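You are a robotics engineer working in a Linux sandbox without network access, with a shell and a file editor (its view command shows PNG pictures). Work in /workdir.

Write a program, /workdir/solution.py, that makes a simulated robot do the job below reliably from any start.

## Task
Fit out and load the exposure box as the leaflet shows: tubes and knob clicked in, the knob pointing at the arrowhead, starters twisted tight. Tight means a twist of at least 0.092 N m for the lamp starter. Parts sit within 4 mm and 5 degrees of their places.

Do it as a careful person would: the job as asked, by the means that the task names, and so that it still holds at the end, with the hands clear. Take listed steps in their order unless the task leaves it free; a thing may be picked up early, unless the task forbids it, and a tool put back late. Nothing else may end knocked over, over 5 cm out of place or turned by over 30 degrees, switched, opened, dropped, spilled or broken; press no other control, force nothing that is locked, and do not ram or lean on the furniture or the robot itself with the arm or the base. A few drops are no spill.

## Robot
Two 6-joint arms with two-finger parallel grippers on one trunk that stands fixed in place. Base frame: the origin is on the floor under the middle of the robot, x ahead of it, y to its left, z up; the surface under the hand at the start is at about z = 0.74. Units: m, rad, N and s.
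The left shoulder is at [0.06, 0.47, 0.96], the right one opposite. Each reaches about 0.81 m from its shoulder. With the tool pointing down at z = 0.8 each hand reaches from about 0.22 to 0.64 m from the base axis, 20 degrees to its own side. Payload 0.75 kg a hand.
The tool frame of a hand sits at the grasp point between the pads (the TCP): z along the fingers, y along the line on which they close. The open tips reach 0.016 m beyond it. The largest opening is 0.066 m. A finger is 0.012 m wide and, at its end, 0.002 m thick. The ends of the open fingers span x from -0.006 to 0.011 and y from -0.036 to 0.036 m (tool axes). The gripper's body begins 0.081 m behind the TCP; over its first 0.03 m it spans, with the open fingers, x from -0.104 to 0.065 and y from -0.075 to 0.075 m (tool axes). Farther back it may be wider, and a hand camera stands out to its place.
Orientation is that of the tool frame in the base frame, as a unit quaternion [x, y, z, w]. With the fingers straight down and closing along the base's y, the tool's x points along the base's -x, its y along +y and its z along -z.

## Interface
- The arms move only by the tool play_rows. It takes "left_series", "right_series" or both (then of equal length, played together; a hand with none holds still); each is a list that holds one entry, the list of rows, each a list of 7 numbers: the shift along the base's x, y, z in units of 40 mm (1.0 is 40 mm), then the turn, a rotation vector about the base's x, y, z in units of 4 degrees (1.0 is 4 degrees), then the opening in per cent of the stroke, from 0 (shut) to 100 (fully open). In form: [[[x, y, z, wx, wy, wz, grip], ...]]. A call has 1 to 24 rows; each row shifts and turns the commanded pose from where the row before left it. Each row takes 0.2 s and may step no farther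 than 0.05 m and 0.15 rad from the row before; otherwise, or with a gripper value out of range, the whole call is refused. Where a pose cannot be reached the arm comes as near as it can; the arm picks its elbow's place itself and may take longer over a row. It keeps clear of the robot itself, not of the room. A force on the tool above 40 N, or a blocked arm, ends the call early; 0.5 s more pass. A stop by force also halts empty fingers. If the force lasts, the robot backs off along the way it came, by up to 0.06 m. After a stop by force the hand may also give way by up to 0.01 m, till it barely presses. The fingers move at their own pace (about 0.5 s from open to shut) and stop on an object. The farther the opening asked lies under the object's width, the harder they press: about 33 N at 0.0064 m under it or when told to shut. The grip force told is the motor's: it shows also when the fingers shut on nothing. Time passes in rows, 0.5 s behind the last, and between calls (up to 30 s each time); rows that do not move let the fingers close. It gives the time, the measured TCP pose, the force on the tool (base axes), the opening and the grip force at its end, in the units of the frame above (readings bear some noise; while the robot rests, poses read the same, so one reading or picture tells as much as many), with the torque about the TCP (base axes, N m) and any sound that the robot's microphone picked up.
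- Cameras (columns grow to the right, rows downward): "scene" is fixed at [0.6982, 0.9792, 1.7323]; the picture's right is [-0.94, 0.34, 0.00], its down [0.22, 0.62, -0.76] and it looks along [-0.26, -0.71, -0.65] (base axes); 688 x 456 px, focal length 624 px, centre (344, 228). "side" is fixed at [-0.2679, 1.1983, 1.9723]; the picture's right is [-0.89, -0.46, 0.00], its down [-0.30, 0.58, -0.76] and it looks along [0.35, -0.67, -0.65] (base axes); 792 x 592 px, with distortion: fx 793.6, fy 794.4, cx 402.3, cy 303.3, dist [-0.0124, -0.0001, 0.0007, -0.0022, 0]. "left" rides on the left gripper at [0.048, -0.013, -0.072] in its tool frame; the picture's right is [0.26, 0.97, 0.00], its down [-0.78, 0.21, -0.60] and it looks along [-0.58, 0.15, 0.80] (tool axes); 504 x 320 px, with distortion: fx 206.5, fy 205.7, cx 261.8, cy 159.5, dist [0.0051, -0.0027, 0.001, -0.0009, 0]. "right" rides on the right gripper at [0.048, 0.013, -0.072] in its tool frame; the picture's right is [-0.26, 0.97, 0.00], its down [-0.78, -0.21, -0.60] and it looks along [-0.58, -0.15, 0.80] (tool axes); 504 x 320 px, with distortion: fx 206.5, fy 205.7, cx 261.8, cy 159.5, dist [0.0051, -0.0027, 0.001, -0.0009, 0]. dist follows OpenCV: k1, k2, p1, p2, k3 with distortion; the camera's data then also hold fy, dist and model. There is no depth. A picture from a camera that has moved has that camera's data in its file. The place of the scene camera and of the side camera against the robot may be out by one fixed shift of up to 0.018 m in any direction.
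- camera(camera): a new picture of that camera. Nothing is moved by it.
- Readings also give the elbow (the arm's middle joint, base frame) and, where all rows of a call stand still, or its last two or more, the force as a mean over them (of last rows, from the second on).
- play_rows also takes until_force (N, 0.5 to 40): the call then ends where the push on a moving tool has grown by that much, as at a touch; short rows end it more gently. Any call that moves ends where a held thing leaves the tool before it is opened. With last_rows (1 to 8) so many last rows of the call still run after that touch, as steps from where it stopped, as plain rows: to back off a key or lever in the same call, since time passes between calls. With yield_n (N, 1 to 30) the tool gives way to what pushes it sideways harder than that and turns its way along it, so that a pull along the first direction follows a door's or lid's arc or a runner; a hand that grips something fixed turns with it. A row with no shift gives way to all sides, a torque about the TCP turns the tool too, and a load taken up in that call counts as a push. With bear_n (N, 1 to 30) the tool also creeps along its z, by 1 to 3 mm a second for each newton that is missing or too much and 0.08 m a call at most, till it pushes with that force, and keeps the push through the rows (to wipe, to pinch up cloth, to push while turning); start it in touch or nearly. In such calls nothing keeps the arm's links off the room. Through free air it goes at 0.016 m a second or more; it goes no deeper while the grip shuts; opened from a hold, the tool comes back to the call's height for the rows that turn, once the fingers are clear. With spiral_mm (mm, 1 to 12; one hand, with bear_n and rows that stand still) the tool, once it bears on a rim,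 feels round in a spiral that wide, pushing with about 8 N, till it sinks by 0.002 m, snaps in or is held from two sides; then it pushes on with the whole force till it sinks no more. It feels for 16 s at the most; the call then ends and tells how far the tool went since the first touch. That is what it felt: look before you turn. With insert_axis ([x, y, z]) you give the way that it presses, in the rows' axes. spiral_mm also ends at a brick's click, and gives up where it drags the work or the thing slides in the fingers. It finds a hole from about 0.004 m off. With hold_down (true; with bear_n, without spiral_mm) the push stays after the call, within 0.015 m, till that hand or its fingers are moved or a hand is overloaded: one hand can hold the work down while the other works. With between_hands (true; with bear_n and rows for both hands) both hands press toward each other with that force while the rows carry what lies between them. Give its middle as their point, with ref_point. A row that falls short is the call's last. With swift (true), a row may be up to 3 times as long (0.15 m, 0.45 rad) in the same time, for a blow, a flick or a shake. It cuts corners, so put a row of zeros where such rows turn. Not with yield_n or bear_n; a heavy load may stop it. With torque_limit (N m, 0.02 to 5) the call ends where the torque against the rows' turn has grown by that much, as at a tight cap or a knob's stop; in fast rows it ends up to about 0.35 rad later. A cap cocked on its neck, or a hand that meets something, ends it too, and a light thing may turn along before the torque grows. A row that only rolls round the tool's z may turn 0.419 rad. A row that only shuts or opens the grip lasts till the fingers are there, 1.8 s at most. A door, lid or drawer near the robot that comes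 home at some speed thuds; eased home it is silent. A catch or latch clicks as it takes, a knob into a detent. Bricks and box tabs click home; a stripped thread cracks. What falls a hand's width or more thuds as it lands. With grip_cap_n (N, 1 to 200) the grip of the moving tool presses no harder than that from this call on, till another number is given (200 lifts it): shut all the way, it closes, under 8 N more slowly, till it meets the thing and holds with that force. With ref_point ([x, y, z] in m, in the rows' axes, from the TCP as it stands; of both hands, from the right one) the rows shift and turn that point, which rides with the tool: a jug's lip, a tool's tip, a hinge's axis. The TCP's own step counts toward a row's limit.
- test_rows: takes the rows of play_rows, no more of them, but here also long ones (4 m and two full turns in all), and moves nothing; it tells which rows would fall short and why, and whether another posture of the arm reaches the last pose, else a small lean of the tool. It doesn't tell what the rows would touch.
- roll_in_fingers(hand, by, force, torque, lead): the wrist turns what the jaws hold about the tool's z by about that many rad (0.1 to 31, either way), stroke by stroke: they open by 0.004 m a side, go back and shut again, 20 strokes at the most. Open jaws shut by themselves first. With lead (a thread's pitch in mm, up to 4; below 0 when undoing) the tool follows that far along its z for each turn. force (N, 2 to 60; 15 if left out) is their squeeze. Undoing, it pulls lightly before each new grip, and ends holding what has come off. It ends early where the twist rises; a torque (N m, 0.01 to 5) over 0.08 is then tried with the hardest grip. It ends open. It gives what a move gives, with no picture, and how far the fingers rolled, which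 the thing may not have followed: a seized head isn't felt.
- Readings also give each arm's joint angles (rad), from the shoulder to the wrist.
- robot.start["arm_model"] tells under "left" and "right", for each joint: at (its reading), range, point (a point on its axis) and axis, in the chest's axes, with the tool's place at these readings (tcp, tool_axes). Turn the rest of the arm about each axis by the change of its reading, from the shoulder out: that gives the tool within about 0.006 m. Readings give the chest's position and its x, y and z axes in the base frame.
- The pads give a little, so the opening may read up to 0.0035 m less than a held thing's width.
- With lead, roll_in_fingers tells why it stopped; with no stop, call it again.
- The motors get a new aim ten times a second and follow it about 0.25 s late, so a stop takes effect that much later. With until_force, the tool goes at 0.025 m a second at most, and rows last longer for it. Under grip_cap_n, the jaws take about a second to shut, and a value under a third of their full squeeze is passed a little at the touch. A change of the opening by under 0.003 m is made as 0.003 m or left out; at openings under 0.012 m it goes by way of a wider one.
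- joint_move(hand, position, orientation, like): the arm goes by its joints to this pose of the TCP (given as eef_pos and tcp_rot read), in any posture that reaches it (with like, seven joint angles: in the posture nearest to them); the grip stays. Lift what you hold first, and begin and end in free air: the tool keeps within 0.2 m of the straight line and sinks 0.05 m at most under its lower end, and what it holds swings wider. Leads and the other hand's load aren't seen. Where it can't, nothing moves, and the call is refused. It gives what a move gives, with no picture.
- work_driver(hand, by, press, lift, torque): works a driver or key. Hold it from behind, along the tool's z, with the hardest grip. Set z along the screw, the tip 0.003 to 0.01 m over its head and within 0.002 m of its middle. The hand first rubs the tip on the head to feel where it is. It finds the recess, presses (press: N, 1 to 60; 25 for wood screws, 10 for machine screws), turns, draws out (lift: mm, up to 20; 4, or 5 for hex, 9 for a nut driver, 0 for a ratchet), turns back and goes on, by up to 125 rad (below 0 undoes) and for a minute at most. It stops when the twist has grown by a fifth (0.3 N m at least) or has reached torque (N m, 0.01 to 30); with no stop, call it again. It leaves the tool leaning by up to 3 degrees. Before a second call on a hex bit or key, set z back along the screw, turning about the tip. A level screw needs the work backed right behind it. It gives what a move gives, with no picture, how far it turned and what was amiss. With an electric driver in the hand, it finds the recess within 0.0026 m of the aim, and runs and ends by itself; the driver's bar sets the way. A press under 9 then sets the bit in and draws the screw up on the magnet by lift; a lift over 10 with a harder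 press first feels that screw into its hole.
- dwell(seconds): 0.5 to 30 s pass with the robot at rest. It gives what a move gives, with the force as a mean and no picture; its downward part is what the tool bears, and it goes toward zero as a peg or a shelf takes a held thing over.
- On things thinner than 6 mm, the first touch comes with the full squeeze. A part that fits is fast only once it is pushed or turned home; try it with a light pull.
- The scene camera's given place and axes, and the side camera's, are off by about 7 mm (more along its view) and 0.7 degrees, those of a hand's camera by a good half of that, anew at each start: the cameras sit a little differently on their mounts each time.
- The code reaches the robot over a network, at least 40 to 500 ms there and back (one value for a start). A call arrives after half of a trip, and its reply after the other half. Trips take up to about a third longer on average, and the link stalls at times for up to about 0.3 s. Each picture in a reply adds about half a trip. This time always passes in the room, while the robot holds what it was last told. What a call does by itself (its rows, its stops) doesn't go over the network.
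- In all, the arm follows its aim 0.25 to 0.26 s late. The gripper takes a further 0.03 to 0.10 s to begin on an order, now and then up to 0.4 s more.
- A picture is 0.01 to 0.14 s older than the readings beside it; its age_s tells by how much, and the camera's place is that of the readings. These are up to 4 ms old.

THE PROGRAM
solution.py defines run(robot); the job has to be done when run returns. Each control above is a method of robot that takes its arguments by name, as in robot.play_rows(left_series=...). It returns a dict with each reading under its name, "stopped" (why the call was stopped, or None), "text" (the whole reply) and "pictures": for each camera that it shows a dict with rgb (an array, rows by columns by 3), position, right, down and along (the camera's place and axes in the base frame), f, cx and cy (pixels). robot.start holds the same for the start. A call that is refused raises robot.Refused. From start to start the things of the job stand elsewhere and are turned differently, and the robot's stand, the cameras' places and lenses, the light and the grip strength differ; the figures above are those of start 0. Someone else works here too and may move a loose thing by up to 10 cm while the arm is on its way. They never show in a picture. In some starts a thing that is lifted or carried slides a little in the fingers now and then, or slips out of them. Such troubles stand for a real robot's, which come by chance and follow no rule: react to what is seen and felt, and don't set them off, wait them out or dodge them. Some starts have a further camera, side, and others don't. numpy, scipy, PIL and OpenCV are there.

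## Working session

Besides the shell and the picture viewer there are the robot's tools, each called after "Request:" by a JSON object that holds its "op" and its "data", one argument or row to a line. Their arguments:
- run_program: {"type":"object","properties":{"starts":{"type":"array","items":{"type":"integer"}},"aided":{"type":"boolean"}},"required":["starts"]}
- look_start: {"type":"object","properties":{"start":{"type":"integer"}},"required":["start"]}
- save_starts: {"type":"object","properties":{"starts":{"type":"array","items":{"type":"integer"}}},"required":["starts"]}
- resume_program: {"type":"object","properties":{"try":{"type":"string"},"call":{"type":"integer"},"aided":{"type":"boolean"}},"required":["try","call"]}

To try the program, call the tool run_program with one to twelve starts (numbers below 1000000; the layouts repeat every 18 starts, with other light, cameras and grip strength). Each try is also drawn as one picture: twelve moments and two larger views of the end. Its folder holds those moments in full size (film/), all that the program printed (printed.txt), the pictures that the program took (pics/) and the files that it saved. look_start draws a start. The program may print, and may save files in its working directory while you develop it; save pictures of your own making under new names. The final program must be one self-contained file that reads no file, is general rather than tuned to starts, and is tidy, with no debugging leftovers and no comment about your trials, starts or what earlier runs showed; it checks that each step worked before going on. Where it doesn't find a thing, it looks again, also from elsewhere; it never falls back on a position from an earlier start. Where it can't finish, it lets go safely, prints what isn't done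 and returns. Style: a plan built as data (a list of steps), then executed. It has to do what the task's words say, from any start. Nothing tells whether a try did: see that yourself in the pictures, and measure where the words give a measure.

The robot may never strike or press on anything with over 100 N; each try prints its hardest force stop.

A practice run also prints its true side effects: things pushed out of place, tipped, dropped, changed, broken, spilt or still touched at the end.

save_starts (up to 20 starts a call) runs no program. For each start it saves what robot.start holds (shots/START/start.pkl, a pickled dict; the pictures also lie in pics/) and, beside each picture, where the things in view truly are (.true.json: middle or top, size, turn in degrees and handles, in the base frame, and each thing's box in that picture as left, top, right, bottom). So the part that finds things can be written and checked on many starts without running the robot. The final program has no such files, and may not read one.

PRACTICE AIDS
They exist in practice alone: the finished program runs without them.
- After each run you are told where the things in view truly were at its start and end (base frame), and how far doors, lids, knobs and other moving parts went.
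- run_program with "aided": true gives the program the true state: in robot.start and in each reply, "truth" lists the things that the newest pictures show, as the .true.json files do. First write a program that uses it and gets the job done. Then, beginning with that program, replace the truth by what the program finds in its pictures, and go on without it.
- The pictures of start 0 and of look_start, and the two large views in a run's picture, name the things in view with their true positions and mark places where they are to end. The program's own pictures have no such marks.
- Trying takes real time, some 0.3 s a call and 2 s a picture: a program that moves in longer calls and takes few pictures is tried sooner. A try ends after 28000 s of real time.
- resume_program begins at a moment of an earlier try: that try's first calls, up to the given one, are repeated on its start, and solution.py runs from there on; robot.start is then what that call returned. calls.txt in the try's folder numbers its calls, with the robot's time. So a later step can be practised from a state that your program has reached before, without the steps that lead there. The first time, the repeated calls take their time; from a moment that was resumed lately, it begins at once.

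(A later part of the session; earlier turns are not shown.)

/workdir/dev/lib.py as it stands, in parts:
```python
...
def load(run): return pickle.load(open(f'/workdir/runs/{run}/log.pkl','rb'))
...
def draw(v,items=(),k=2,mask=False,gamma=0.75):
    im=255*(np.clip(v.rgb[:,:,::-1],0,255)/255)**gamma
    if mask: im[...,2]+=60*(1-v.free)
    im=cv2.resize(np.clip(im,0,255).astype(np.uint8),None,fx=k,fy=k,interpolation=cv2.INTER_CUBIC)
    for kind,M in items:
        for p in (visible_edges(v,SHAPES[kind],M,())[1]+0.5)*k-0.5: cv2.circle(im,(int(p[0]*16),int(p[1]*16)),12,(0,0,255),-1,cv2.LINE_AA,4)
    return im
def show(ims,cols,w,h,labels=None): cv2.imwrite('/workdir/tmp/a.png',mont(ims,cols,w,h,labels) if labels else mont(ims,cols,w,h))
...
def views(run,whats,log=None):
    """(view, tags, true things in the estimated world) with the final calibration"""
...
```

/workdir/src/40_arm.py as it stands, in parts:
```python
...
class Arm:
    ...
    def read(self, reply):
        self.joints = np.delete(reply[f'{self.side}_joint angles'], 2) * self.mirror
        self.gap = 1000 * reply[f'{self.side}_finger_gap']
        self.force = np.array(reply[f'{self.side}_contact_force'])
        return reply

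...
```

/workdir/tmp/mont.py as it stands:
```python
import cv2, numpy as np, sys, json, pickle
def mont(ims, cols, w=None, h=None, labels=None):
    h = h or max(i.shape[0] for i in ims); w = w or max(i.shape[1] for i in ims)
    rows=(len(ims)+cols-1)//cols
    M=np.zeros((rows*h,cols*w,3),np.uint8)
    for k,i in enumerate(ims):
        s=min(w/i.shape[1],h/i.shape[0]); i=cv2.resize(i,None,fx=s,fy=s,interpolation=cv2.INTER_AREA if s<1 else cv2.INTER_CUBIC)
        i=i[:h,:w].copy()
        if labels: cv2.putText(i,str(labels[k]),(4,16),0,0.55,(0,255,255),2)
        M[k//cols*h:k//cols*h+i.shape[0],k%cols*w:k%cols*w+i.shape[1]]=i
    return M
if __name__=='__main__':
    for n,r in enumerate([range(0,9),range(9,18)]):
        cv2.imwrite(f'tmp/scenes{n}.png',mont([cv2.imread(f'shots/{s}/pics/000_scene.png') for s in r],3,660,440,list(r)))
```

```bash
cd /workdir; cat src/30_vision.py src/40_arm.py
```

```text
# ---------------------------------------------------------------------------------------------------------------
# Vision
# ---------------------------------------------------------------------------------------------------------------

# Mean and spread of log(red / green), log(blue / green) and log(green).
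HUES = {
    'teal': ((-0.42, 0.17, 4.3), (0.2, 0.09, 0.8)),
    'table': ((0.18, -0.22, 4.7), (0.08, 0.1, 0.6)),
    'white': ((-0.02, -0.02, 5.3), (0.07, 0.07, 0.45)),
    'grey': ((-0.16, -0.04, 4.8), (0.08, 0.07, 0.45)),
    'dark': ((-0.03, -0.06, 3.7), (0.12, 0.1, 0.5)),
    'wood': ((0.25, -0.65, 4.8), (0.1, 0.22, 0.7)),
    'brown': ((0.55, -0.45, 4.5), (0.15, 0.17, 0.8)),
    'red': ((1.1, -0.08, 4.2), (0.3, 0.12, 0.8)),
    'pink': ((0.75, 0.42, 4.5), (0.2, 0.13, 0.8)),
    'lilac': ((0.04, 0.23, 5.1), (0.06, 0.09, 0.6)),
    'green': ((-0.7, -0.42, 4.8), (0.3, 0.2, 0.7)),
}
BLENDS = {'steel': ('white', 'grey'), 'paper': ('white', 'grey'), 'hole': ('red', 'dark', 'steel')}


def sample(image, pixels):
    grid = np.asarray(pixels, np.float32)
    if grid.ndim == 2:
        return sample(image, grid[:, None])[:, 0]
    return cv2.remap(image, grid[..., 0], grid[..., 1], cv2.INTER_LINEAR, borderMode=cv2.BORDER_CONSTANT)


class View:
    """An undistorted picture, the pose of its camera and a mask of what the hand leaves free."""

    def __init__(self, picture, pose):
        self.pose = pose
        self.focal = np.array([picture['f'], picture.get('fy', picture['f'])])
        self.centre = np.array([picture['cx'], picture['cy']])
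        self.size = np.array(picture['rgb'].shape[1::-1])
        matrix = np.array([[self.focal[0], 0, self.centre[0]], [0, self.focal[1], self.centre[1]], [0, 0, 1]])
        maps = cv2.initUndistortRectifyMap(matrix, np.array(picture.get('dist', np.zeros(5)), float), None, matrix,
                                           tuple(self.size), cv2.CV_32FC1)
        self.rgb = cv2.remap(picture['rgb'].astype(np.float32), *maps, cv2.INTER_CUBIC, None, cv2.BORDER_REPLICATE)
        self.smooth = cv2.GaussianBlur(self.rgb, (0, 0), 0.6) / 210
        self.free = np.zeros(self.rgb.shape[:2], np.float32)
        self.free[2:-2, 2:-2] = 1
        self.blends = {}

    @cached_property
    def hues(self):
        red, green, blue = cv2.split(np.log(np.maximum(cv2.GaussianBlur(self.rgb, (0, 0), 0.8), 0) + 4))
        features = red - green, blue - green, green
        odds = {name: np.exp(-0.5 * sum(((f - m) / s) ** 2 for f, m, s in zip(features, *hue)))
                for name, hue in HUES.items()}
        total = sum(odds.values()) + 0.005
        return {name: value / total for name, value in odds.items()}

    def colour(self, name):
        """For each pixel, the chance that it has this colour."""
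        if name in BLENDS and name not in self.blends:
            self.blends[name] = sum(self.colour(part) for part in BLENDS[name])
        return self.blends[name] if name in BLENDS else self.hues[name]

    def pixels(self, local):
        return local[..., :2] / np.maximum(local[..., 2:], 1.0) * self.focal + self.centre

    def project(self, points):
        return self.pixels(transform(inverse(self.pose), points))

    def rays(self, pixels):
        return np.c_[(pixels - self.centre) / self.focal, np.ones(len(pixels))]

    def on_level(self, pixels, height):
        """Where the pixels' rays meet a level plane."""
        rays = self.rays(pixels) @ self.pose[:3, :3].T
        return place(self.pose) + rays * ((height - self.pose[Z, 3]) / np.minimum(rays[:, 2:], -1e-3))

    def cover(self, local, margin=3):
        """Masks the convex hull of points in the camera's frame."""
        hull = cv2.convexHull(np.clip(self.pixels(local), -4000, 4000).astype(np.int32))
        cv2.fillConvexPoly(self.free, hull, 0)
        cv2.polylines(self.free, [hull], True, 0, 2 * margin)

    def hidden(self, local, others):
        """Which of these points in the camera's frame lie behind one of the other things."""
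        hidden = np.zeros(len(local), bool)
        for other in others:
            to_other = inverse(other.pose) @ self.pose
            middle, towards = transform(inverse(to_other), [other.shape.middle])[0], unit(local)
            near = np.flatnonzero(norm(np.cross(towards, middle)) < other.shape.radius)
            if len(near):
                depths = other.shape.cast(place(to_other), towards[near] @ to_other[:3, :3].T)[0]
                hidden[near] |= depths < norm(local[near]) - 2
        return hidden


def visible_edges(view, shape, pose, others):
    """The shape's edge points that show in the picture, their normals there and the colours on both sides."""
    to_camera = inverse(view.pose) @ pose
    eye = place(inverse(to_camera))
    points, tangents = shape.edges(eye)
    local = transform(to_camera, points)
    keep = (local[:, Z] > 15) & (sample(view.free, view.pixels(local)) > 0.9)
    keep[keep] = ~view.hidden(local[keep], others)
    points, local, pixels = points[keep], local[keep], view.pixels(local[keep])
    normals = unit(view.pixels(local + 0.1 * tangents[keep] @ to_camera[:3, :3].T) - pixels) @ [[0, 1], [-1, 0]]
    (depth_a, colour_a, face_a), (depth_b, colour_b, face_b) = (
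        shape.cast(eye, view.rays(pixels + side * normals) @ to_camera[:3, :3]) for side in (-0.15, 0.15))
    keep = ((np.abs(np.minimum(depth_a, depth_b) - local[:, Z]) < 2.5)
            & ((colour_a != colour_b) | (face_a != face_b) | (np.abs(depth_a - depth_b) > 3)))
    return points[keep], pixels[keep], normals[keep], colour_a[keep], colour_b[keep]


def nearest_edges(view, pixels, normals, before, after, reach):
    """Seeks along each normal for a step between the two colours; gives its pixel and a weight."""
    steps = np.arange(-reach - 2, reach + 2.1, 0.5)
    lines = pixels[:, None] + steps[:, None] * normals[:, None]
    profile = sum(sample(view.smooth, lines + side * normals[:, None, ::-1] * (1, -1)) for side in (-1, 0, 1)) / 3
    slope, steps = norm(profile[:, 5:-3] - profile[:, 3:-5]), steps[4:-4]
    free = sample(view.free, lines)
    trust = free[:, :-8] * free[:, 8:]
    for name in {*before, *after} - {'none'}:
        chance = sample(view.colour(name), lines)
        ahead, behind = chance[:, :-8], chance[:, 8:]
        for own, other, here, there in (before, after, ahead, behind), (after, before, behind, ahead):
            trust[own == name] *= 0.1 + here[own == name]
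            outline = (own == name) & (other == 'none')
            trust[outline] *= 1.1 - there[outline]
    peak = (slope >= np.roll(slope, 1, 1)) & (slope >= np.roll(slope, -1, 1))
    peak[:, [0, -1]] = False
    merit = peak * np.minimum(slope, 0.1) ** 0.7 * trust * np.exp(-(steps / reach) ** 2)
    rows, best = np.arange(len(pixels)), np.clip(merit.argmax(1), 1, len(steps) - 2)
    left, top, right = (slope[rows, best + k] for k in (-1, 0, 1))
    offset = steps[best] + np.clip(0.25 * (left - right) / np.minimum(left - 2 * top + right, -1e-6), -0.5, 0.5)
    weight = np.minimum(top / 0.04, 1) * np.minimum(trust[rows, best], 1) * peak[rows, best]
    return pixels + offset[:, None] * normals, weight * ((before != after) | (reach < 5))


def adjust(view, points, goals, normals, weights, pose, prior, reach):
    """Moves a pose so that its points fall on the edges. The prior is (pose, frame, spread in that frame)."""
    expected, frame, spread = prior
    to_frame, stiffness = inverse(frame), np.diag(1 / np.asarray(spread, float) ** 2)
    for stage in range(5):
        local = transform(inverse(view.pose) @ pose, points)
        misses = ((goals - view.pixels(local)) * normals).sum(1)
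        pull = normals * view.focal / local[:, 2:]
        pull = np.c_[pull, -(pull * local[:, :2]).sum(1) / local[:, Z]] @ (to_frame @ view.pose)[:3, :3].T
        slopes = np.c_[pull, np.cross(transform(to_frame @ pose, points), pull)]
        scale = max(0.6, reach / (3 + stage))
        weighted = slopes.T * weights / (1 + (misses / scale) ** 2) ** 2 / (2 * scale) ** 2
        drift = to_vector(to_frame @ pose @ inverse(expected) @ frame)
        step = np.linalg.solve(weighted @ slopes + stiffness, weighted @ misses - stiffness @ drift)
        pose = frame @ from_vector(step) @ to_frame @ pose
    return pose, np.abs(misses)


def fit(view, shape, pose, spread, frame=None, others=(), reaches=(8, 5, 3, 2.5)):
    """Fits the shape's edges to the picture; gives the pose and the share of its visible edges that were met."""
    prior = pose, shift(*transform(pose, [shape.middle])[0]) if frame is None else frame, spread
    for reach in reaches:
        points, pixels, normals, before, after = visible_edges(view, shape, pose, others)
        if len(points) < 15:
            return prior[0], 0.0
        goals, weights = nearest_edges(view, pixels, normals, before, after, reach)
        pose, misses = adjust(view, points, goals, normals, weights, pose, prior, reach)
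    return pose, (weights * (misses < 1)).mean()


def agreement(view, shape, pose, offsets=np.zeros((1, 3)), others=(), grid=24):
    """How well the picture has the shape's colours (-1 to 1, 0 where unseen), for each offset of the pose.

    Also gives the share of the shape that is in sight.
    """
    to_camera = inverse(view.pose) @ pose
    local = transform(to_camera, shape.points[::3])
    outline = np.clip(view.pixels(local), -0.5 * view.size, 1.5 * view.size)
    low, high = outline.min(0), outline.max(0)
    border = 0.12 * (high - low) + 2
    pixels = np.stack(np.meshgrid(*np.linspace(low - border, high + border, grid).T), -1).reshape(-1, 2)
    rays = view.rays(pixels)
    depths, colours, _ = shape.cast(place(inverse(to_camera)), rays @ to_camera[:3, :3])
    hit = colours != 'none'
    if hit.sum() < 8:
        return np.zeros(len(offsets)), 0.0
    fringe = cv2.dilate(hit.reshape(grid, grid).astype(np.uint8), np.ones((3, 3))).ravel() > hit
    points = rays * np.where(hit, depths, np.median(depths[hit]))[:, None]
    used = hit | fringe
    points, colours = points[used], colours[used]
    moved = view.pixels(points + (offsets @ view.pose[:3, :3])[:, None])
    seen = sample(view.free, moved) * ~view.hidden(points, others)
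    names, counts = np.unique(colours[colours != 'none'], return_counts=True)
    outside, total = colours == 'none', 0
    stray = np.zeros(seen[:, outside].shape)
    for name, count in zip(names, counts):
        chance = sample(view.colour(name), moved)
        total = total + ((2 * chance - 1) * seen)[:, colours == name].mean(1) * count ** 0.5
        stray = np.maximum(stray, chance[:, outside] * (count > 0.25 * counts.max()))
    around = ((1 - 2 * stray) * seen[:, outside]).sum(1) / max(outside.sum(), 1)
    return 0.7 * total / (counts ** 0.5).sum() + 0.3 * around, seen[len(offsets) // 2, ~outside].mean()


def best_match(view, shape, poses, reach, count=7, others=()):
    """Slides each pose over its level within the reach; gives the best agreement and its pose."""
    offsets = np.array([(x, y, 0) for x, y in product(np.linspace(-reach, reach, count), repeat=2)])
    scores = np.array([agreement(view, shape, pose, offsets, others)[0] for pose in poses])
    which, where = np.unravel_index(scores.argmax(), scores.shape)
    return scores.max(), shift(*offsets[where]) @ poses[which]


def blobs(view, colour, height, areas, mask=1):
    """Middles of the patches of a colour whose area on that level lies in a range."""
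    patches = cv2.morphologyEx((view.colour(colour) * view.free * mask > 0.5).astype(np.uint8), cv2.MORPH_CLOSE,
                               np.ones((3, 3)))
    count, labels, stats, _ = cv2.connectedComponentsWithStats(patches)
    found = []
    for label in np.flatnonzero(stats[1:, cv2.CC_STAT_AREA] >= 8) + 1:
        pixels = np.argwhere(labels == label)[:, ::-1].astype(float)
        points = view.on_level(pixels, height)
        depths = (points - place(view.pose)) @ view.pose[:3, Z]
        area = depths ** 3 / view.focal.prod() / abs(view.pose[Z, 3] - height)
        if areas[0] < area.sum() < areas[1] and depths.min() < 700:
            found.append(area @ points / area.sum())
    return found


def fit_fingers(view, gap, prior):
    """Fits the fingers' edges; gives the tool's pose in the frame that the view's pose is in."""
    lines = [(FINGER_TIP[0], FINGER_WAIST[0], np.linspace(0.06, 0.8, 14), -1),
             (FINGER_TIP[1], FINGER_WAIST[1], np.linspace(0.08, 0.95, 14), 1),
             (FINGER_TIP[0], FINGER_TIP[1], np.linspace(0.3, 0.7, 3), 1)]
    points, ahead = (np.vstack([on_finger(start + np.outer(run + lead * sense * side, end - start), gap, side)
                                for side in (-1, 1) for start, end, run, sense in lines]) for lead in (0, 0.01))
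    pose, grey = prior[0], view.smooth.mean(2)
    for reach in (20, 12, 6, 3, 2):
        pixels = view.project(transform(pose, points))
        normals = unit(view.project(transform(pose, ahead)) - pixels) @ [[0, 1], [-1, 0]]
        steps = np.arange(-reach - 1, reach + 1.1, 0.25)
        profile = np.log(sample(grey, pixels[:, None] + steps[:, None] * normals[:, None]) + 0.1)
        slope = (profile[:, 4:] - profile[:, :-4]) * (profile[:, :-4] < np.log(0.55))
        best = slope.argmax(1)
        weights = np.clip(slope.max(1) / 0.1, 0, 1) * (best > 0) * (best < slope.shape[1] - 1)
        goals = pixels + steps[2:-2][best, None] * normals
        pose, misses = adjust(view, points, goals, normals, 4 * weights, pose, prior, reach)
    return pose, (weights * (misses < 0.8)).mean()
# ---------------------------------------------------------------------------------------------------------------
# One arm with its hand and camera
# ---------------------------------------------------------------------------------------------------------------

FULL_GAP = 66.0
ENCODER_STEP = 0.00153
# How far a joint's command has to lead it, moving backward and moving forward.
JOINT_LEAD = np.array([[-3.5, -33.0, -27.0, -4.0, 4.0, -5.0], [3.5, 14.0, -5.0, 4.0, 16.0, 5.0]]) / 1000


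class Setback(Exception):
    """A step went wrong in a way that another attempt may mend."""


class Arm:
    """Moves the true tool frame, making up for the joints' zero errors and friction."""

    def __init__(self, robot, side):
        self.robot, self.side = robot, side
        self.outward = 1 if side == 'left' else -1
        self.mirror = np.array([-1, 1, 1, -1, 1, -1]) if side == 'left' else np.ones(6)
        shoulder = np.add(robot.start['chest position'], robot.start['arm_model'][side]['point'][1])
        self.told_base = self.base = shift(*(1000 * shoulder - TABLE_HEIGHT * UP))
        self.zero, self.lead = np.zeros(6), JOINT_LEAD.copy()
        self.sightings, self.held = [], None
        self.read(robot.start)
        self.aim, self.opening = self.joints, self.gap
        picture = robot.start['pictures'][side]
        camera = shift(*(1000 * np.array(picture['position']) - TABLE_HEIGHT * UP))
        camera[:3, :3] = Rotation.from_matrix(np.c_[picture['right'], picture['down'], picture['along']]).as_matrix()
        self.told_mount = self.mount = inverse(self.pose()) @ camera
        self.mounts = []

    def read(self, reply):
        self.joints = np.delete(reply[f'{self.side}_joint angles'], 2) * self.mirror
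        self.gap = 1000 * reply[f'{self.side}_finger_gap']
        self.force = np.array(reply[f'{self.side}_contact_force'])
        return reply

    def pose(self, joints=None):
        return self.base @ forward((self.joints if joints is None else joints) + self.zero)

    def solve(self, pose):
        return backward(inverse(self.base) @ pose) - self.zero

    def command(self, aims, **options):
        """Plays rows through the given joint commands."""
        rows, last = [], self.aim
        for aim in aims:
            step = difference(forward(aim), forward(last))
            count = int(max(norm(step[:3]) / 44, norm(step[3:]) / 0.135)) + 1
            poses = forward(np.linspace(last, aim, count + 1))
            steps = difference(poses[1:], poses[:-1]) / np.repeat([40, 4 * DEG], 3)
            rows += [[*step.tolist(), 100 * min(self.opening / FULL_GAP, 1)] for step in steps]
            last = aim
        self.aim = last
        for first in range(0, len(rows), 24):
            reply = self.read(self.robot.play_rows(**{f'{self.side}_series': [rows[first:first + 24]]}, **options))
            if reply['stopped'] or 'out of reach' in reply['text']:
                self.aim = self.joints
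                break
        return reply

    def drive(self, path, learn=True, **options):
        """Leads the joints along a path, one row for each entry, and learns how far they trailed."""
        start, lead, last, aims = self.joints, self.aim - self.joints, self.joints, []
        way, moved = np.zeros(6, int), np.zeros(6, bool)
        for joints in path:
            moving = np.abs(joints - last) > 0.65 * ENCODER_STEP
            way, last, moved = np.where(moving, joints > last, way), np.where(moving, joints, last), moved | moving
            aims.append(np.where(moved, joints + self.lead[way, range(6)], start + lead))
        reply = self.command(aims + aims[-1:], **options)
        if learn and not reply['stopped']:
            miss = np.clip(path[-1] - self.joints, -0.02, 0.02) * moved
            stuck = moved & (np.abs(self.joints - start) < 0.3 * ENCODER_STEP)
            self.lead[way, range(6)] += miss + stuck * (2 * way - 1) * 0.001
            self.lead[1 - way, range(6)] += miss * (np.abs(path - start).max() > 0.15)
        return reply

    def glide(self, pose, pace=12.0, **options):
        """Moves the tool in a straight line, by pace mm a row."""
        start = self.pose()
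        change = difference(pose, start)
        count = int(max(norm(change[:3]) / pace, norm(change[3:]) / 0.1)) + 1
        poses = np.array([displaced(start, change * share) for share in np.arange(1, count + 1) / count])
        return self.drive(self.solve(poses), **options)

    def settle(self, pose, tolerance=0.6, tries=5):
        """Corrects the joints until the tool is at the pose; gives the distance that is left."""
        for attempt in range(tries + 1):
            error = difference(pose, self.pose())
            if attempt == tries or (norm(error[:3]) < tolerance and norm(error[3:]) < 0.01 * tolerance):
                return norm(error[:3])
            self.glide(pose)

    def grip(self, opening, **options):
        self.opening = opening
        return self.command([self.aim], **options)

    def view(self):
        picture = self.robot.camera(camera=self.side)['pictures'][self.side]
        view = View(picture, self.pose() @ self.mount)
        if len(self.mounts) < 7 and self.gap > 35 and not self.held:
            self.measure_mount(view)
        to_camera = inverse(self.mount)
        for side, part in product((-1, 1), (np.vstack([FINGER_TIP, FINGER_WAIST, FINGER_ROOT]), KNUCKLE)):
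            view.cover(transform(to_camera, on_finger(part, self.gap, side)))
        return view

    def measure_mount(self, view):
        """Finds how the camera sits on the hand from where the fingers show."""
        view.pose = self.told_mount
        tool, share = fit_fingers(view, self.gap, (np.eye(4), self.told_mount, (4, 4, 4, 0.01, 0.01, 0.01)))
        if share > 0.7:
            self.mounts.append(difference(inverse(tool) @ self.told_mount, self.told_mount))
            self.mount = displaced(self.told_mount, np.median(self.mounts, 0))
        view.pose = self.pose() @ self.mount

    def calibrate(self, box, box_spread):
        """Solves for the joints' zeros and the shoulder's pose from the sightings of the box."""
        joints, cameras = (np.array(column) for column in zip(*self.sightings))
        ahead = shift(z=60)
        seen = cameras @ inverse(self.mount) @ ahead
        spread = np.r_[np.array([1, 1.5, 1.5, 3, 3, 3]) * DEG, [5, 5, 8], [0.3 * DEG] * 3, box_spread]

        def unpack(x):
            x = x * spread
            return x[:6], displaced(self.told_base, x[6:12]), displaced(box.pose, np.r_[x[12:14], 0, 0, 0, x[14]])

        def residuals(x):
            zero, base, box_pose = unpack(x)
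            errors = difference(box_pose @ seen, base @ forward(joints + zero) @ ahead)
            errors = errors / np.repeat([0.5, 0.2 * DEG], 3)
            return np.r_[(errors / (1 + (errors ** 2).sum(1, keepdims=True) / 25) ** 0.25).ravel(), x]

        self.zero, self.base, box.pose = unpack(least_squares(residuals, np.zeros(len(spread))).x)
```

```bash
cd /workdir; cat src/50_room.py src/60_motion.py dev/tools.py dev/e5.py dev/lib.py dev/mock.py build.sh
```

```text
# ---------------------------------------------------------------------------------------------------------------
# What is known of the room
# ---------------------------------------------------------------------------------------------------------------


@dataclass
class Looks:
    """How a kind of thing is found: by a patch of one colour, and by the ways in which it can rest."""
    count: int
    colour: str
    patch: tuple
    areas: tuple
    reach: float
    rests: np.ndarray


def headings(rest, count, span=2 * np.pi):
    return turn(Z, np.arange(count) * span / count) @ rest


LYING = turn(Y, np.pi / 2)
LOOKS = {
    'box': Looks(1, 'teal', (0, 0, 45), (8000, 90000), 70, headings(shift(), 24)),
    'leaflet': Looks(1, 'paper', (0, 0, 150), (25000, 900000), 150, headings(turn(Y, 36 * DEG), 24)),
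    'tube': Looks(3, 'lilac', (0, 0, 0), (500, 3200), 15, headings(shift(z=10.5) @ LYING, 24, np.pi)),
    'starter': Looks(3, 'green', (0, 0, 9), (25, 500), 8, np.vstack([headings(shift(z=10.5) @ LYING, 16),
                                                                   [shift(z=18), shift(z=18) @ DOWN]])),
    'knob': Looks(1, 'dark', (0, 0, 12), (350, 1600), 6, headings(shift(), 18)),
    'glass': Looks(1, 'dark', (11.5, 0, 5), (150, 1500), 9, headings(shift(), 48)),
    'screen': Looks(1, 'pink', (0, 0, 3), (2500, 16000), 30, headings(shift(), 18, np.pi)),
    'pad': Looks(1, 'brown', (0, 0, 45), (250, 2600), 15, headings(shift(), 18, np.pi)),
    'weight': Looks(2, 'red', (0, 0, 15), (700, 3200), 9, headings(shift(), 1)),
}
ON_A_LEVEL = (8, 8, 1.5, 0.01, 0.01, 0.15)
GRID = np.stack(np.meshgrid(np.arange(150, 800, 5.0), np.arange(-700, 700, 5.0), 0.0, indexing='ij'), -1)[:, :, 0]


def search(view, kind, seed, others=(), level=0.0):
    """The pose of a thing of this kind whose patch is near the seed, and its agreement with the picture."""
    looks, shape = LOOKS[kind], SHAPES[kind]
    patches = transform(looks.rests, [looks.patch])[:, 0]
    pixel = view.project([seed])
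    spots = np.array([view.on_level(pixel, level + height)[0] for height in patches[:, Z]])
    score, pose = best_match(view, shape, shift(*(spots - patches).T) @ looks.rests, looks.reach, 9, others)
    for angle, reach in (7 * DEG, looks.reach / 4), (2.5 * DEG, looks.reach / 12):
        if score > 0.1:
            poses = np.array([displaced(pose, [0, 0, 0, 0, 0, angle * k]) for k in np.linspace(-1, 1, 5)])
            score, pose = best_match(view, shape, poses, reach, 7, others)
    return pose, score


class Room:
    def __init__(self):
        self.things = [Thing('stand', np.eye(4), True)]
        self.bare = np.zeros(GRID.shape[:2], bool)

    def all(self, kind):
        return [thing for thing in self.things if thing.kind == kind]

    @property
    def box(self):
        return self.all('box')[0]

    def besides(self, *things):
        return [thing for thing in self.things if thing not in things]

    def clearance(self, points, radii=0.0, ignore=(), table=True):
        """The least room, up to 30 mm, around each set of spheres."""
        flat, radii = points.reshape(-1, 3), np.broadcast_to(radii, points.shape[:-1]).ravel()
        room = np.minimum(flat[:, Z] - radii, 30) if table else np.full(len(flat), 30.0)
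        for thing in self.besides(*ignore):
            local = transform(inverse(thing.pose), flat)
            outside = np.maximum(thing.shape.corners[0] - local, local - thing.shape.corners[-1]).max(1) - radii
            near = np.flatnonzero(outside < room)
            for part in np.array_split(near, len(near) // 20000 + 1) if len(near) else ():
                room[part] = np.minimum(room[part], thing.shape.distance(local[part]) - radii[part])
        return room.reshape(points.shape[:-1]).min(-1)

    def note_table(self, view):
        local = transform(inverse(view.pose), GRID)
        wood = cv2.medianBlur(view.colour('table') * view.free, 5)
        self.bare |= (sample(wood, view.pixels(local)) > 0.5) & (local[..., Z] > 50) & (norm(local) < 600)
# ---------------------------------------------------------------------------------------------------------------
# Moving through free air and looking
# ---------------------------------------------------------------------------------------------------------------

PARKED = np.array([0.0, -0.35, 1.95, 0.0, 1.5, 0.0])
SIGHT_LINE = unit(np.array([0.0, -0.36, 1.0]))


def moving_spheres(arm):
    """The hand and what it holds, in the tool frame."""
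    centres, radii = hand_spheres(arm.gap)
    if arm.held:
        points = transform(arm.held.pose, arm.held.shape.points[::max(1, len(arm.held.shape.points) // 120)])
        centres, radii = np.vstack([centres, points]), np.r_[radii, np.zeros(len(points))]
    return centres, radii


def raised(arm, joints, height):
    """The joints with the shoulder lifted until the tool is about that high."""
    tool = place(arm.pose(joints))
    angle = max(0.0, height - tool[Z]) / norm(tool[:2] - place(arm.base)[:2])
    return np.clip(joints + angle * np.array([0, -1, 0, 0, np.cos(joints[3]), 0]), JOINT_LOW - 0.1, JOINT_HIGH + 0.05)


def rows_through(corners, pace):
    """Joints for each row of a move through the corners that starts and ends gently."""
    fine = np.vstack([np.linspace(a, b, 30) for a, b in zip(corners, corners[1:])])
    poses = forward(fine)
    steps = difference(poses[1:], poses[:-1])
    effort = np.r_[0, np.cumsum(np.maximum(norm(steps[:, :3]) / pace, norm(steps[:, 3:]) / 0.125) + 1e-9)]
    speeds = np.ones(int(effort[-1]) + 3)
    speeds[[1, -2]], speeds[[0, -1]] = 0.7, 0.35
    marks = np.cumsum(speeds) / speeds.sum() * effort[-1]
    return np.stack([np.interp(marks, effort, column) for column in fine.T], -1)


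def travel(arm, room, joints):
    """Goes to the joints by the lowest way that is clear."""
    centres, radii = moving_spheres(arm)
    ends = room.clearance(transform(arm.pose(np.array([arm.joints, joints])), centres), radii)
    ways = []
    for height in range(0, 400, 30):
        corners = [arm.joints, raised(arm, arm.joints, height), raised(arm, joints, height), joints]
        path = rows_through(corners, 10.0)
        poses = arm.pose(path)
        gone = norm(place(poses)[:, None] - place(poses[[0, -1]]))
        needed = np.minimum((ends - 4 + gone / 6).min(1), 20)
        ways.append(((room.clearance(transform(poses, centres), radii) - needed).min(), corners))
        if ways[-1][0] >= 0:
            break
    spare, corners = max(ways, key=lambda way: way[0])
    if spare < -15:
        raise Setback('there is no clear way for the arm')
    if arm.drive(rows_through(corners, 28.0 if arm.held else 38.0))['stopped']:
        raise Setback('the arm met something on its way')


def look(arm, room, point, distance, heading=None, steepness=1.0, floor=0.0):
    """Takes a picture of a point from above, if asked with the picture's top toward a heading."""
    slants = np.vstack([[np.eye(4)]] + [turn(Z, circle(10)) @ turn(Y, slant * DEG) @ turn(Z, -circle(10))
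                                        for slant in (12, 24, 36, 48)])
    rays = combine(slants, turn(Z, circle(24)) @ DOWN)
    cameras = shift(*point) @ rays @ shift(z=-distance) @ turn(X, np.arcsin(SIGHT_LINE[Y]))
    tools = cameras @ inverse(arm.mount)
    joints = arm.solve(tools)
    cost = steepness * (angle_between(rays[:, :3, Z], -UP) / 0.4) ** 2 + 0.3 * norm(joints - arm.joints)
    if heading is not None:
        cost += 4 * angle_between(-cameras[:, :2, Y], np.array([np.cos(heading), np.sin(heading)]))
    usable = np.flatnonzero((joint_margin(joints) > 0.05) & (place(tools)[:, Z] > floor))
    centres, radii = moving_spheres(arm)
    for index in usable[cost[usable].argsort()]:
        if room.clearance(transform(tools[index], centres), radii) >= 22:
            travel(arm, room, joints[index])
            return arm.view()
    return None
# development only
import pickle as _pk, time as _time
np.set_printoptions(precision=1, suppress=True, linewidth=200)
class Rec:
    def __init__(s, robot):
        s._r = robot; s.start = robot.start; s.Refused = robot.Refused
        s.log = [('start', {}, s._strip(robot.start), {})]; s.truth = {}; s.time = 0
    def _strip(s, r):
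        r = dict(r)
        if r.get('pictures'): r['pictures'] = {c: {k: v for k, v in p.items() if k != 'rgb'} for c, p in r['pictures'].items()}
        return r
    def __getattr__(s, name):
        f = getattr(s._r, name)
        def call(**kw):
            r = f(**kw); s.log.append((name, kw, s._strip(r), {})); s.time = r.get('time_s', s.time); return r
        return call
    def tag(s, **kw): s.log[-1][3].update(kw)
    def save(s): _pk.dump(s.log, open('log.pkl', 'wb'))
def _wrap(cls, name, after):
    f = getattr(cls, name)
    def g(s, *a, **k):
        r = f(s, *a, **k); after(s, r, *a, **k); return r
    setattr(cls, name, g)
_wrap(Arm, 'view', lambda s, v: s.robot.tag(side=s.side, joints=s.joints, gap=s.gap, pose=v.pose, mount=s.mount, zero=s.zero, base=s.base, held=s.held and (s.held.kind, s.held.pose)))
_wrap(Arm, 'command', lambda s, r, aims, **k: s.robot.tag(side=s.side, joints=s.joints, aim=s.aim, aims=np.array(aims), pose=s.pose(), held=s.held and s.held.kind))
_wrap(Arm, 'drive', lambda s, r, path, **k: s.robot.tag(path=np.array(path)))
def true_pose(t):
    c = np.array(t['centre']) * 1000 - [0, 0, 740]; a = t['yaw'] * DEG; n = t['name']
    kind = next(k for k in ('box', 'leaflet', 'rest', 'tube', 'starter', 'knob', 'glass', 'screen', 'pad', 'weight', '') if k in n)
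    if kind == 'tube' or kind == 'starter' and 60 < t['tilt'] < 120: return kind, shift(*c) @ turn(Z, a) @ LYING
    if kind == 'starter': return kind, shift(*c) @ turn(Y, t['tilt'] * DEG)
    if kind == 'leaflet': return kind, shift(c[0], c[1], 0) @ turn(Z, a + 90 * DEG) @ shift(x=-96.5) @ turn(Y, 36 * DEG)
    return kind, shift(c[0], c[1], c[2] - 500 * t['size'][2]) @ turn(Z, a + 90 * DEG)
def extra(r):
    return [l for l in r['text'].split('\n') if l and not l.startswith(('left_', 'right_', 'time_s', 'chest', 'left joints', 'right joints'))]
def run(robot):
    robot = Rec(robot)
    try: main(robot)
    finally: robot.save(); print('time', robot.time, 'cpu', round(_time.process_time()), 'calls', len(robot.log))
def sight_box(arm, room, view, first):
    box = room.box; sh = box.shape; pose = box.pose
    if len(arm.sightings) < 3:
        poses = np.array([displaced(pose, [0, 0, 0, 0, 0, a * DEG]) for a in np.linspace(-9, 9, 7)])
        s, pose = best_match(view, sh, poses, 40 if not arm.sightings else 20, 15)
    pose, share = fit(view, sh, pose, (10, 10, 15, .08, .08, .08), reaches=(14, 10, 6, 4, 3, 2.5))
    e = difference(pose, box.pose)
    if share > 0.4:
        arm.sightings.append((arm.joints, inverse(pose) @ view.pose))
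        arm.calibrate(box, (30, 30, 0.1) if first else (1e-3, 1e-3, 1e-6))
    return f'{share:.2f}/{norm(e[:3]):.1f}'
def main(robot):
    room = Room(); L, R = Arm(robot, 'left'), Arm(robot, 'right')
    for A in (L, R):
        A.drive(rows_through([A.joints, raised(A, A.joints, 300), raised(A, PARKED, 300)], 38))
    tr = dict(true_pose(t) for t in robot.start['truth'])
    for h, p in ((0, (430, 0, 0)), (np.pi, (430, 0, 0)), (0, (600, 0, 100)), (np.pi, (600, 0, 100))):
        v = look(R, room, p, 430 - p[2], h, floor=285); robot.tag(what='first')
        if v is None: continue
        for t in robot.log[-1][2].get('truth', []):
            k, M = true_pose(t); tr.setdefault(k, M)
    room.things += [Thing('box', displaced(tr['box'], [8, -8, 0, 0, 0, .02]), True), Thing('leaflet', tr['leaflet'], True)]
    for A in (R, L):
        out = []
        for (x, y), d, h in (((0, -20), 260, 180), ((0, -90), 190, 250), ((0, 60), 200, 180), ((-20, -90), 160, 130), ((0, 40), 170, 90), ((0, -60), 200, 20), ((20, 40), 170, -40), ((0, -90), 170, -90)):
            v = look(A, room, transform(room.box.pose, [(x, y, 30)])[0], d, h * DEG * -A.outward, 0.4)
            if v is not None: robot.tag(what='box'); out.append(sight_box(A, room, v, A is R))
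        print(A.side, *out, 'zero', A.zero / DEG, 'base', difference(A.base, A.told_base)[:3], 'box', difference(room.box.pose, tr['box'])[:3])
        robot.tag(cal=(A.zero, A.base, A.mount, room.box.pose, A.sightings))
        for x, y in ((270, 150), (430, 150), (600, 150), (600, 420), (430, 420), (270, 420)):
            v = look(A, room, (x, y * A.outward, 0), 290, np.pi, floor=120)
            if v is not None: robot.tag(what='survey')
        if A is R:
            tr.update({})
            parts = [true_pose(t) for t in robot.start['truth']]
            for kind, d, h in (('pad', 190, 180), ('pad', 150, 90), ('pad', 150, 0), ('knob', 110, 180), ('knob', 100, 90), ('starter', 120, 150), ('tube', 140, 180)):
                for M in [M for k, M in parts if k == kind][:1]:
                    v = look(A, room, place(M) + 25 * UP, d, h * DEG, 0.2, floor=75)
                    if v is not None: robot.tag(what=kind)
            P = A.pose(); res = []
            rng = np.random.default_rng(1)
            for k in range(4):
                G = shift(room.box.pose[0, 3] + rng.uniform(-60, 20), rng.uniform(-250, -120), 110) @ turn(Z, rng.uniform(0, 1.5)) @ DOWN
                if joint_margin(A.solve(G)) < 0.05: continue
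                travel(A, room, A.solve(G))
                for G2 in (G, shift(z=-25) @ G):
                    r = []
                    for i in range(5):
                        A.glide(G2); r.append(norm(difference(G2, A.pose())[:3]))
                    res.append(np.array(r))
            print(*res)
        travel(A, room, PARKED)
"""loads the sources as one namespace, for offline work"""
import glob as _g, pickle, json, os, time, sys
sys.path.insert(0,'/workdir/tmp')
for _f in sorted(_g.glob('/workdir/src/[1-8]*.py')): exec(compile(open(_f).read(),_f,'exec'))
from mont import mont
np.set_printoptions(precision=2,suppress=True,linewidth=200)
def load(run): return pickle.load(open(f'/workdir/runs/{run}/log.pkl','rb'))
_maps={}
def picture(run,log,i,cam):
    if run not in _maps:
        m={}
        for c in('left','right','scene','side'):
            files=sorted(_g.glob(f'/workdir/runs/{run}/pics/*_{c}.png'),key=lambda f:int(os.path.basename(f).split('_')[0]))
            idx=[k for k,e in enumerate(log) if c in (e[2].get('pictures') or {})]
            m.update({(k,c):f for k,f in zip(idx[::-1],files[::-1])})
        _maps[run]=m
    return dict(log[i][2]['pictures'][cam],rgb=cv2.imread(_maps[run][i,cam])[:,:,::-1].copy())
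def draw(v,items=(),k=2,mask=False,gamma=0.75):
    im=255*(np.clip(v.rgb[:,:,::-1],0,255)/255)**gamma
    if mask: im[...,2]+=60*(1-v.free)
    im=cv2.resize(np.clip(im,0,255).astype(np.uint8),None,fx=k,fy=k,interpolation=cv2.INTER_CUBIC)
    for kind,M in items:
        for p in (visible_edges(v,SHAPES[kind],M,())[1]+0.5)*k-0.5: cv2.circle(im,(int(p[0]*16),int(p[1]*16)),12,(0,0,255),-1,cv2.LINE_AA,4)
    return im
def show(ims,cols,w,h,labels=None): cv2.imwrite('/workdir/tmp/a.png',mont(ims,cols,w,h,labels) if labels else mont(ims,cols,w,h))
def told(p):
    M=shift(*(np.array(p['position'])*1000-[0,0,740])); M[:3,:3]=Rotation.from_matrix(np.array([p['right'],p['down'],p['along']]).T).as_matrix(); return M
def tcp(r,s):
    M=shift(*(np.array(r[s+'_eef_pos'])*1000-[0,0,740])); M[:3,:3]=Rotation.from_quat(r[s+'_tcp_rot']).as_matrix(); return M
def plot(D,w=420,h=280,title='',dots=False,x=None):
    D=np.asarray(D,float).reshape(len(D),-1); im=np.full((h,w,3),255,np.uint8); lo,hi=min(D.min(),0),max(D.max(),0)+1e-9
    x=np.arange(len(D)) if x is None else np.asarray(x,float); xs=35+(x-x.min())/max(np.ptp(x),1e-9)*(w-45); fy=lambda y:h-12-(y-lo)/(hi-lo)*(h-30)
    st=10**np.floor(np.log10((hi-lo)/2)); st*=2 if (hi-lo)/st>10 else 1
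    for y in np.arange(np.ceil(lo/st)*st,hi,st): cv2.line(im,(30,int(fy(y))),(w,int(fy(y))),(215,215,215) if abs(y)>1e-9 else (0,0,0)); cv2.putText(im,f'{y:g}'[:5],(0,int(fy(y))+4),0,.38,(0,0,0))
    for c,d in zip([(0,0,220),(0,160,0),(220,0,0),(0,170,220),(200,0,200),(120,120,120)],D.T):
        P=np.c_[xs,fy(d)].astype(np.int32)
        if dots:
            for p in P: cv2.circle(im,tuple(p),2,c,-1)
        else: cv2.polylines(im,[P],False,c,1,cv2.LINE_AA)
    cv2.putText(im,f'{title} x:{x.min():.3g}..{x.max():.3g}',(40,12),0,.45,(0,0,0)); return im
exec(open('/workdir/dev/tools.py').read().split('def true_pose')[1].split('def extra')[0].join(['def true_pose','']))
def views(run,whats,log=None):
    """(view, tags, true things in the estimated world) with the final calibration"""
    log=log or load(run); cal={t['side']:t['cal'] for _,_,_,t in log if 'cal' in t}
    tb=[true_pose(t)[1] for e in log for t in e[2].get('truth',[]) if 'box' in t['name']][0]; W=cal['right'][3]@inverse(tb)
    for i,(n,kw,r,t) in enumerate(log):
        if n=='camera' and t.get('what') in whats:
            zero,base,mount=cal[t['side']][:3]; v=View(picture(run,log,i,t['side']),base@forward(t['joints']+zero)@mount)
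            for side,part in product((-1,1),(np.vstack([FINGER_TIP,FINGER_WAIST,FINGER_ROOT]),KNUCKLE)): v.cover(transform(inverse(mount),on_finger(part,t['gap'],side)))
            T=[true_pose(x) for x in r['truth']]
            yield v,t,[Thing(k,W@M) for k,M in T if k]
def crop(v,items,k=3,pad=12):
    uv=np.vstack([v.project(transform(M,SHAPES[kd].points)) for kd,M in items]); lo=np.clip(uv.min(0)-pad,0,v.size-8).astype(int)*k; hi=np.clip(uv.max(0)+pad,8,v.size).astype(int)*k
    return draw(v,items,k)[lo[1]:hi[1],lo[0]:hi[0]]
RUNS8=[f'008_start{n}' for n in(0,2,3,6,10,15)]
"""smoke test: python dev/mock.py START  (kinematic robot, crude pictures)"""
import sys, pickle, numpy as np, cv2, os
os.chdir('/workdir/tmp'); S={}; exec(compile(open('/workdir/solution.py').read(),'solution.py','exec'),S); globals().update({k:v for k,v in S.items() if k[0]!='_'})
exec(open('/workdir/dev/tools.py').read().split('def true_pose')[1].split('def extra')[0].join(['def true_pose','']))
RGB=dict(teal=(52,80,95),steel=(170,180,180),white=(225,228,222),paper=(215,220,215),wood=(190,150,85),dark=(50,52,50),lilac=(180,175,220),green=(70,145,95),pink=(190,90,140),brown=(150,88,55),red=(190,62,57),hole=(60,20,20))
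class Mock:
    class Refused(Exception): pass
    def __init__(s,k):
        s.start=pickle.load(open(f'/workdir/shots/{k}/start.pkl','rb')); import json,glob
        T={}
        for f in glob.glob(f'/workdir/shots/{k}/pics/*.true.json'):
            for t in json.load(open(f))['things']: T[t['name'],tuple(np.round(t['centre'],2))]=t
        s.start['truth']=list(T.values()); s.things=[Thing(*true_pose(t)) for t in T.values() if true_pose(t)[0]]; s.t=0
        s.A={c:Arm(s,c) for c in('left','right')}; s.cmd={c:forward(a.joints) for c,a in s.A.items()}; s.held={}
        for a in s.A.values(): a.lead=a.lead*0.9
    def reply(s,**k):
        r=dict(stopped=None,text='',time_s=s.t,**k)
        for c,a in s.A.items(): r.update({c+'_joint angles':np.insert(np.round(a.joints/.001534)*.001534*a.mirror,2,0),c+'_finger_gap':a.gap/1000,c+'_contact_force':[0,0,0],c+'_wrist_torque':[0,0,0],c+'_finger_force':0})
        return r
    def play_rows(s,**kw):
        for c,a in s.A.items():
            for row in kw.get(c+'_series',[[]])[0]:
                v=np.array(row[:6])*np.repeat([40,4*DEG],3); assert norm(v[:3])<=50 and norm(v[3:])<=.15 and 0<=row[6]<=100 and len(kw[c+'_series'][0])<=24
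                s.cmd[c]=displaced(s.cmd[c],v); q=backward(s.cmd[c]); a.joints=np.clip(a.joints,q-a.lead[1],q-a.lead[0]); s.t+=.2; g=row[6]*.66
                if c in s.held:
                    t,M=s.held[c]; t.pose=a.pose()@M
                    if g<=a.gap: continue
                    del s.held[c]
                if g<a.gap:
                    for t in s.things:
                        ys=np.linspace(-a.gap/2,a.gap/2,67); d=t.shape.distance(transform(inverse(t.pose)@a.pose(),np.c_[0*ys+3,ys,0*ys+11]))
                        if t.kind not in('box','rest') and (d<0).any() and np.ptp(ys[d<0])>g:
                            g=np.ptp(ys[d<0]); s.held[c]=t,shift(y=-ys[d<0].mean())@inverse(a.pose())@t.pose
                a.gap=g
        s.t+=.7; return s.reply()
    def camera(s,camera):
        a=s.A[camera]; p=dict(s.start['pictures'][camera],dist=[0]*5); v=View(p,a.pose()@a.mount); s.t+=.5
        px=np.stack(np.meshgrid(np.arange(504.),np.arange(320.)),-1).reshape(-1,2); R=v.rays(px); P=v.on_level(px,0)
        im=np.where(((P[:,0]>190)&(P[:,0]<850)&(abs(P[:,1])<700))[:,None],(140.,117,94),(110.,130,125)); D=np.full(len(px),1e5)
        for t in s.things:
            M=inverse(t.pose)@v.pose; k=np.flatnonzero(norm(np.cross(unit(R),transform(inverse(M),[t.shape.middle])[0]))<t.shape.radius)
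            if not len(k): continue
            d,c,f=t.shape.cast(place(M),R[k]@M[:3,:3].T); h=d<D[k]; D[k[h]]=d[h]
            for n in set(c[h]): m=h&(c==n); im[k[m]]=np.outer(np.array([.7,.82,1,.88])[f[m]],RGB[n])
        im=im.reshape(320,504,3).astype(np.uint8)
        for side in(-1,1):
            for part in(np.vstack([FINGER_TIP,FINGER_WAIST]),KNUCKLE): cv2.fillConvexPoly(im,cv2.convexHull((16*v.pixels(transform(inverse(a.mount),on_finger(part,a.gap,side)))).astype(np.int32)),(35,35,35),cv2.LINE_AA,4)
        return dict(pictures={camera:dict(p,rgb=im)},text='',stopped=None,truth=s.start['truth'])
    def __getattr__(s,n): return lambda **k: s.reply()
S['run'](Mock(int(sys.argv[1])))
#!/bin/bash
# build.sh [dev file]  -> solution.py ; without an argument the final program
cd /workdir
if [ -z "$1" ]; then files=$(ls src/[1-9]*.py); else files="$(ls src/[1-8]*.py) dev/tools.py $1"; fi
python - $files <<'P'
import sys
open('solution.py','w').write('\n\n\n'.join(open(f).read().strip('\n') for f in sys.argv[1:])+'\n')
P
python -c "import ast;ast.parse(open('/workdir/solution.py').read())" && wc -l solution.py
```

View /workdir/start0/pics/000_scene.png

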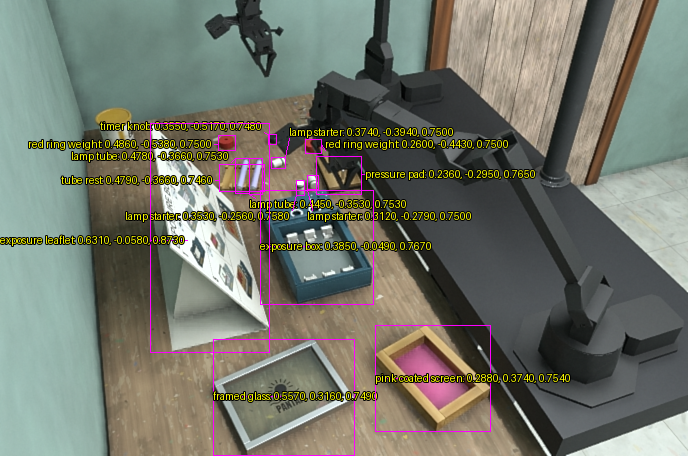

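```bash
cd /workdir; cat > tmp/v1.py <<'E'
exec(open('/workdir/dev/lib.py').read())
ims=[];lab=[]
for run in ['008_start3']:
    for v,t,T in views(run,('first','box','survey')):
        ims.append(draw(v,[],1)); lab.append(t['what']+t['side'][0])
print(len(ims))
show(ims[:24],4,400,254,lab[:24])
E
python tmp/v1.py; cat shots/3/pics/000_scene.true.json | python -c "
import json,sys
for t in json.load(sys.stdin)['things']: print({k:v for k,v in t.items() if k!='box'})"
```

```text
32
{'name': 'framed glass', 'centre': [0.649, 0.422, 0.749], 'size': [0.208, 0.156, 0.018], 'yaw': 77.0, 'tilt': 0, 'foot_top_z': [0.74, 0.758]}
{'name': 'pink coated screen', 'centre': [0.427, 0.395, 0.754], 'size': [0.179, 0.127, 0.028], 'yaw': -81.0, 'tilt': 0, 'foot_top_z': [0.74, 0.768]}
{'name': 'pressure pad', 'centre': [0.306, -0.217, 0.765], 'size': [0.138, 0.086, 0.05], 'yaw': -123.0, 'tilt': 0, 'foot_top_z': [0.74, 0.79]}
{'name': 'red ring weight', 'centre': [0.282, -0.342, 0.75], 'size': [0.044, 0.044, 0.02], 'yaw': -9.0, 'tilt': 0, 'foot_top_z': [0.74, 0.76]}
{'name': 'red ring weight', 'centre': [0.632, -0.327, 0.75], 'size': [0.044, 0.044, 0.02], 'yaw': 166.0, 'tilt': 0, 'foot_top_z': [0.74, 0.76]}
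{'name': 'lamp tube', 'centre': [0.483, -0.281, 0.753], 'size': [0.136, 0.016, 0.016], 'yaw': -92.0, 'tilt': 8, 'foot_top_z': [0.744, 0.762]}
{'name': 'lamp starter', 'centre': [0.563, -0.134, 0.75], 'size': [0.021, 0.021, 0.036], 'yaw': -155.0, 'tilt': 90, 'foot_top_z': [0.74, 0.761]}
{'name': 'lamp tube', 'centre': [0.519, -0.282, 0.753], 'size': [0.136, 0.016, 0.016], 'yaw': -92.0, 'tilt': 4, 'foot_top_z': [0.744, 0.761]}
{'name': 'lamp starter', 'centre': [0.499, -0.153, 0.758], 'size': [0.021, 0.021, 0.036], 'yaw': -102.0, 'tilt': 0, 'foot_top_z': [0.74, 0.776]}
{'name': 'lamp tube', 'centre': [0.555, -0.284, 0.753], 'size': [0.136, 0.016, 0.016], 'yaw': -92.0, 'tilt': 4, 'foot_top_z': [0.744, 0.761]}
{'name': 'lamp starter', 'centre': [0.408, -0.242, 0.75], 'size': [0.021, 0.021, 0.036], 'yaw': 18.0, 'tilt': 90, 'foot_top_z': [0.74, 0.761]}
{'name': 'timer knob', 'centre': [0.437, -0.383, 0.748], 'size': [0.03, 0.03, 0.017], 'yaw': -17.0, 'tilt': 0, 'foot_top_z': [0.74, 0.757]}
{'name': 'exposure box', 'centre': [0.435, 0.051, 0.767], 'size': [0.318, 0.168, 0.054], 'yaw': -90.0, 'tilt': 0, 'foot_top_z': [0.74, 0.794]}
{'name': 'tube rest', 'centre': [0.52, -0.282, 0.746], 'size': [0.1, 0.103, 0.012], 'yaw': -92.0, 'tilt': 0, 'foot_top_z': [0.74, 0.752]}
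{'name': 'exposure leaflet', 'centre': [0.728, -0.016, 0.873], 'size': [0.42, 0.193, 0.265], 'yaw': -85.0, 'tilt': 0, 'foot_top_z': [0.74, 1.005]}
```

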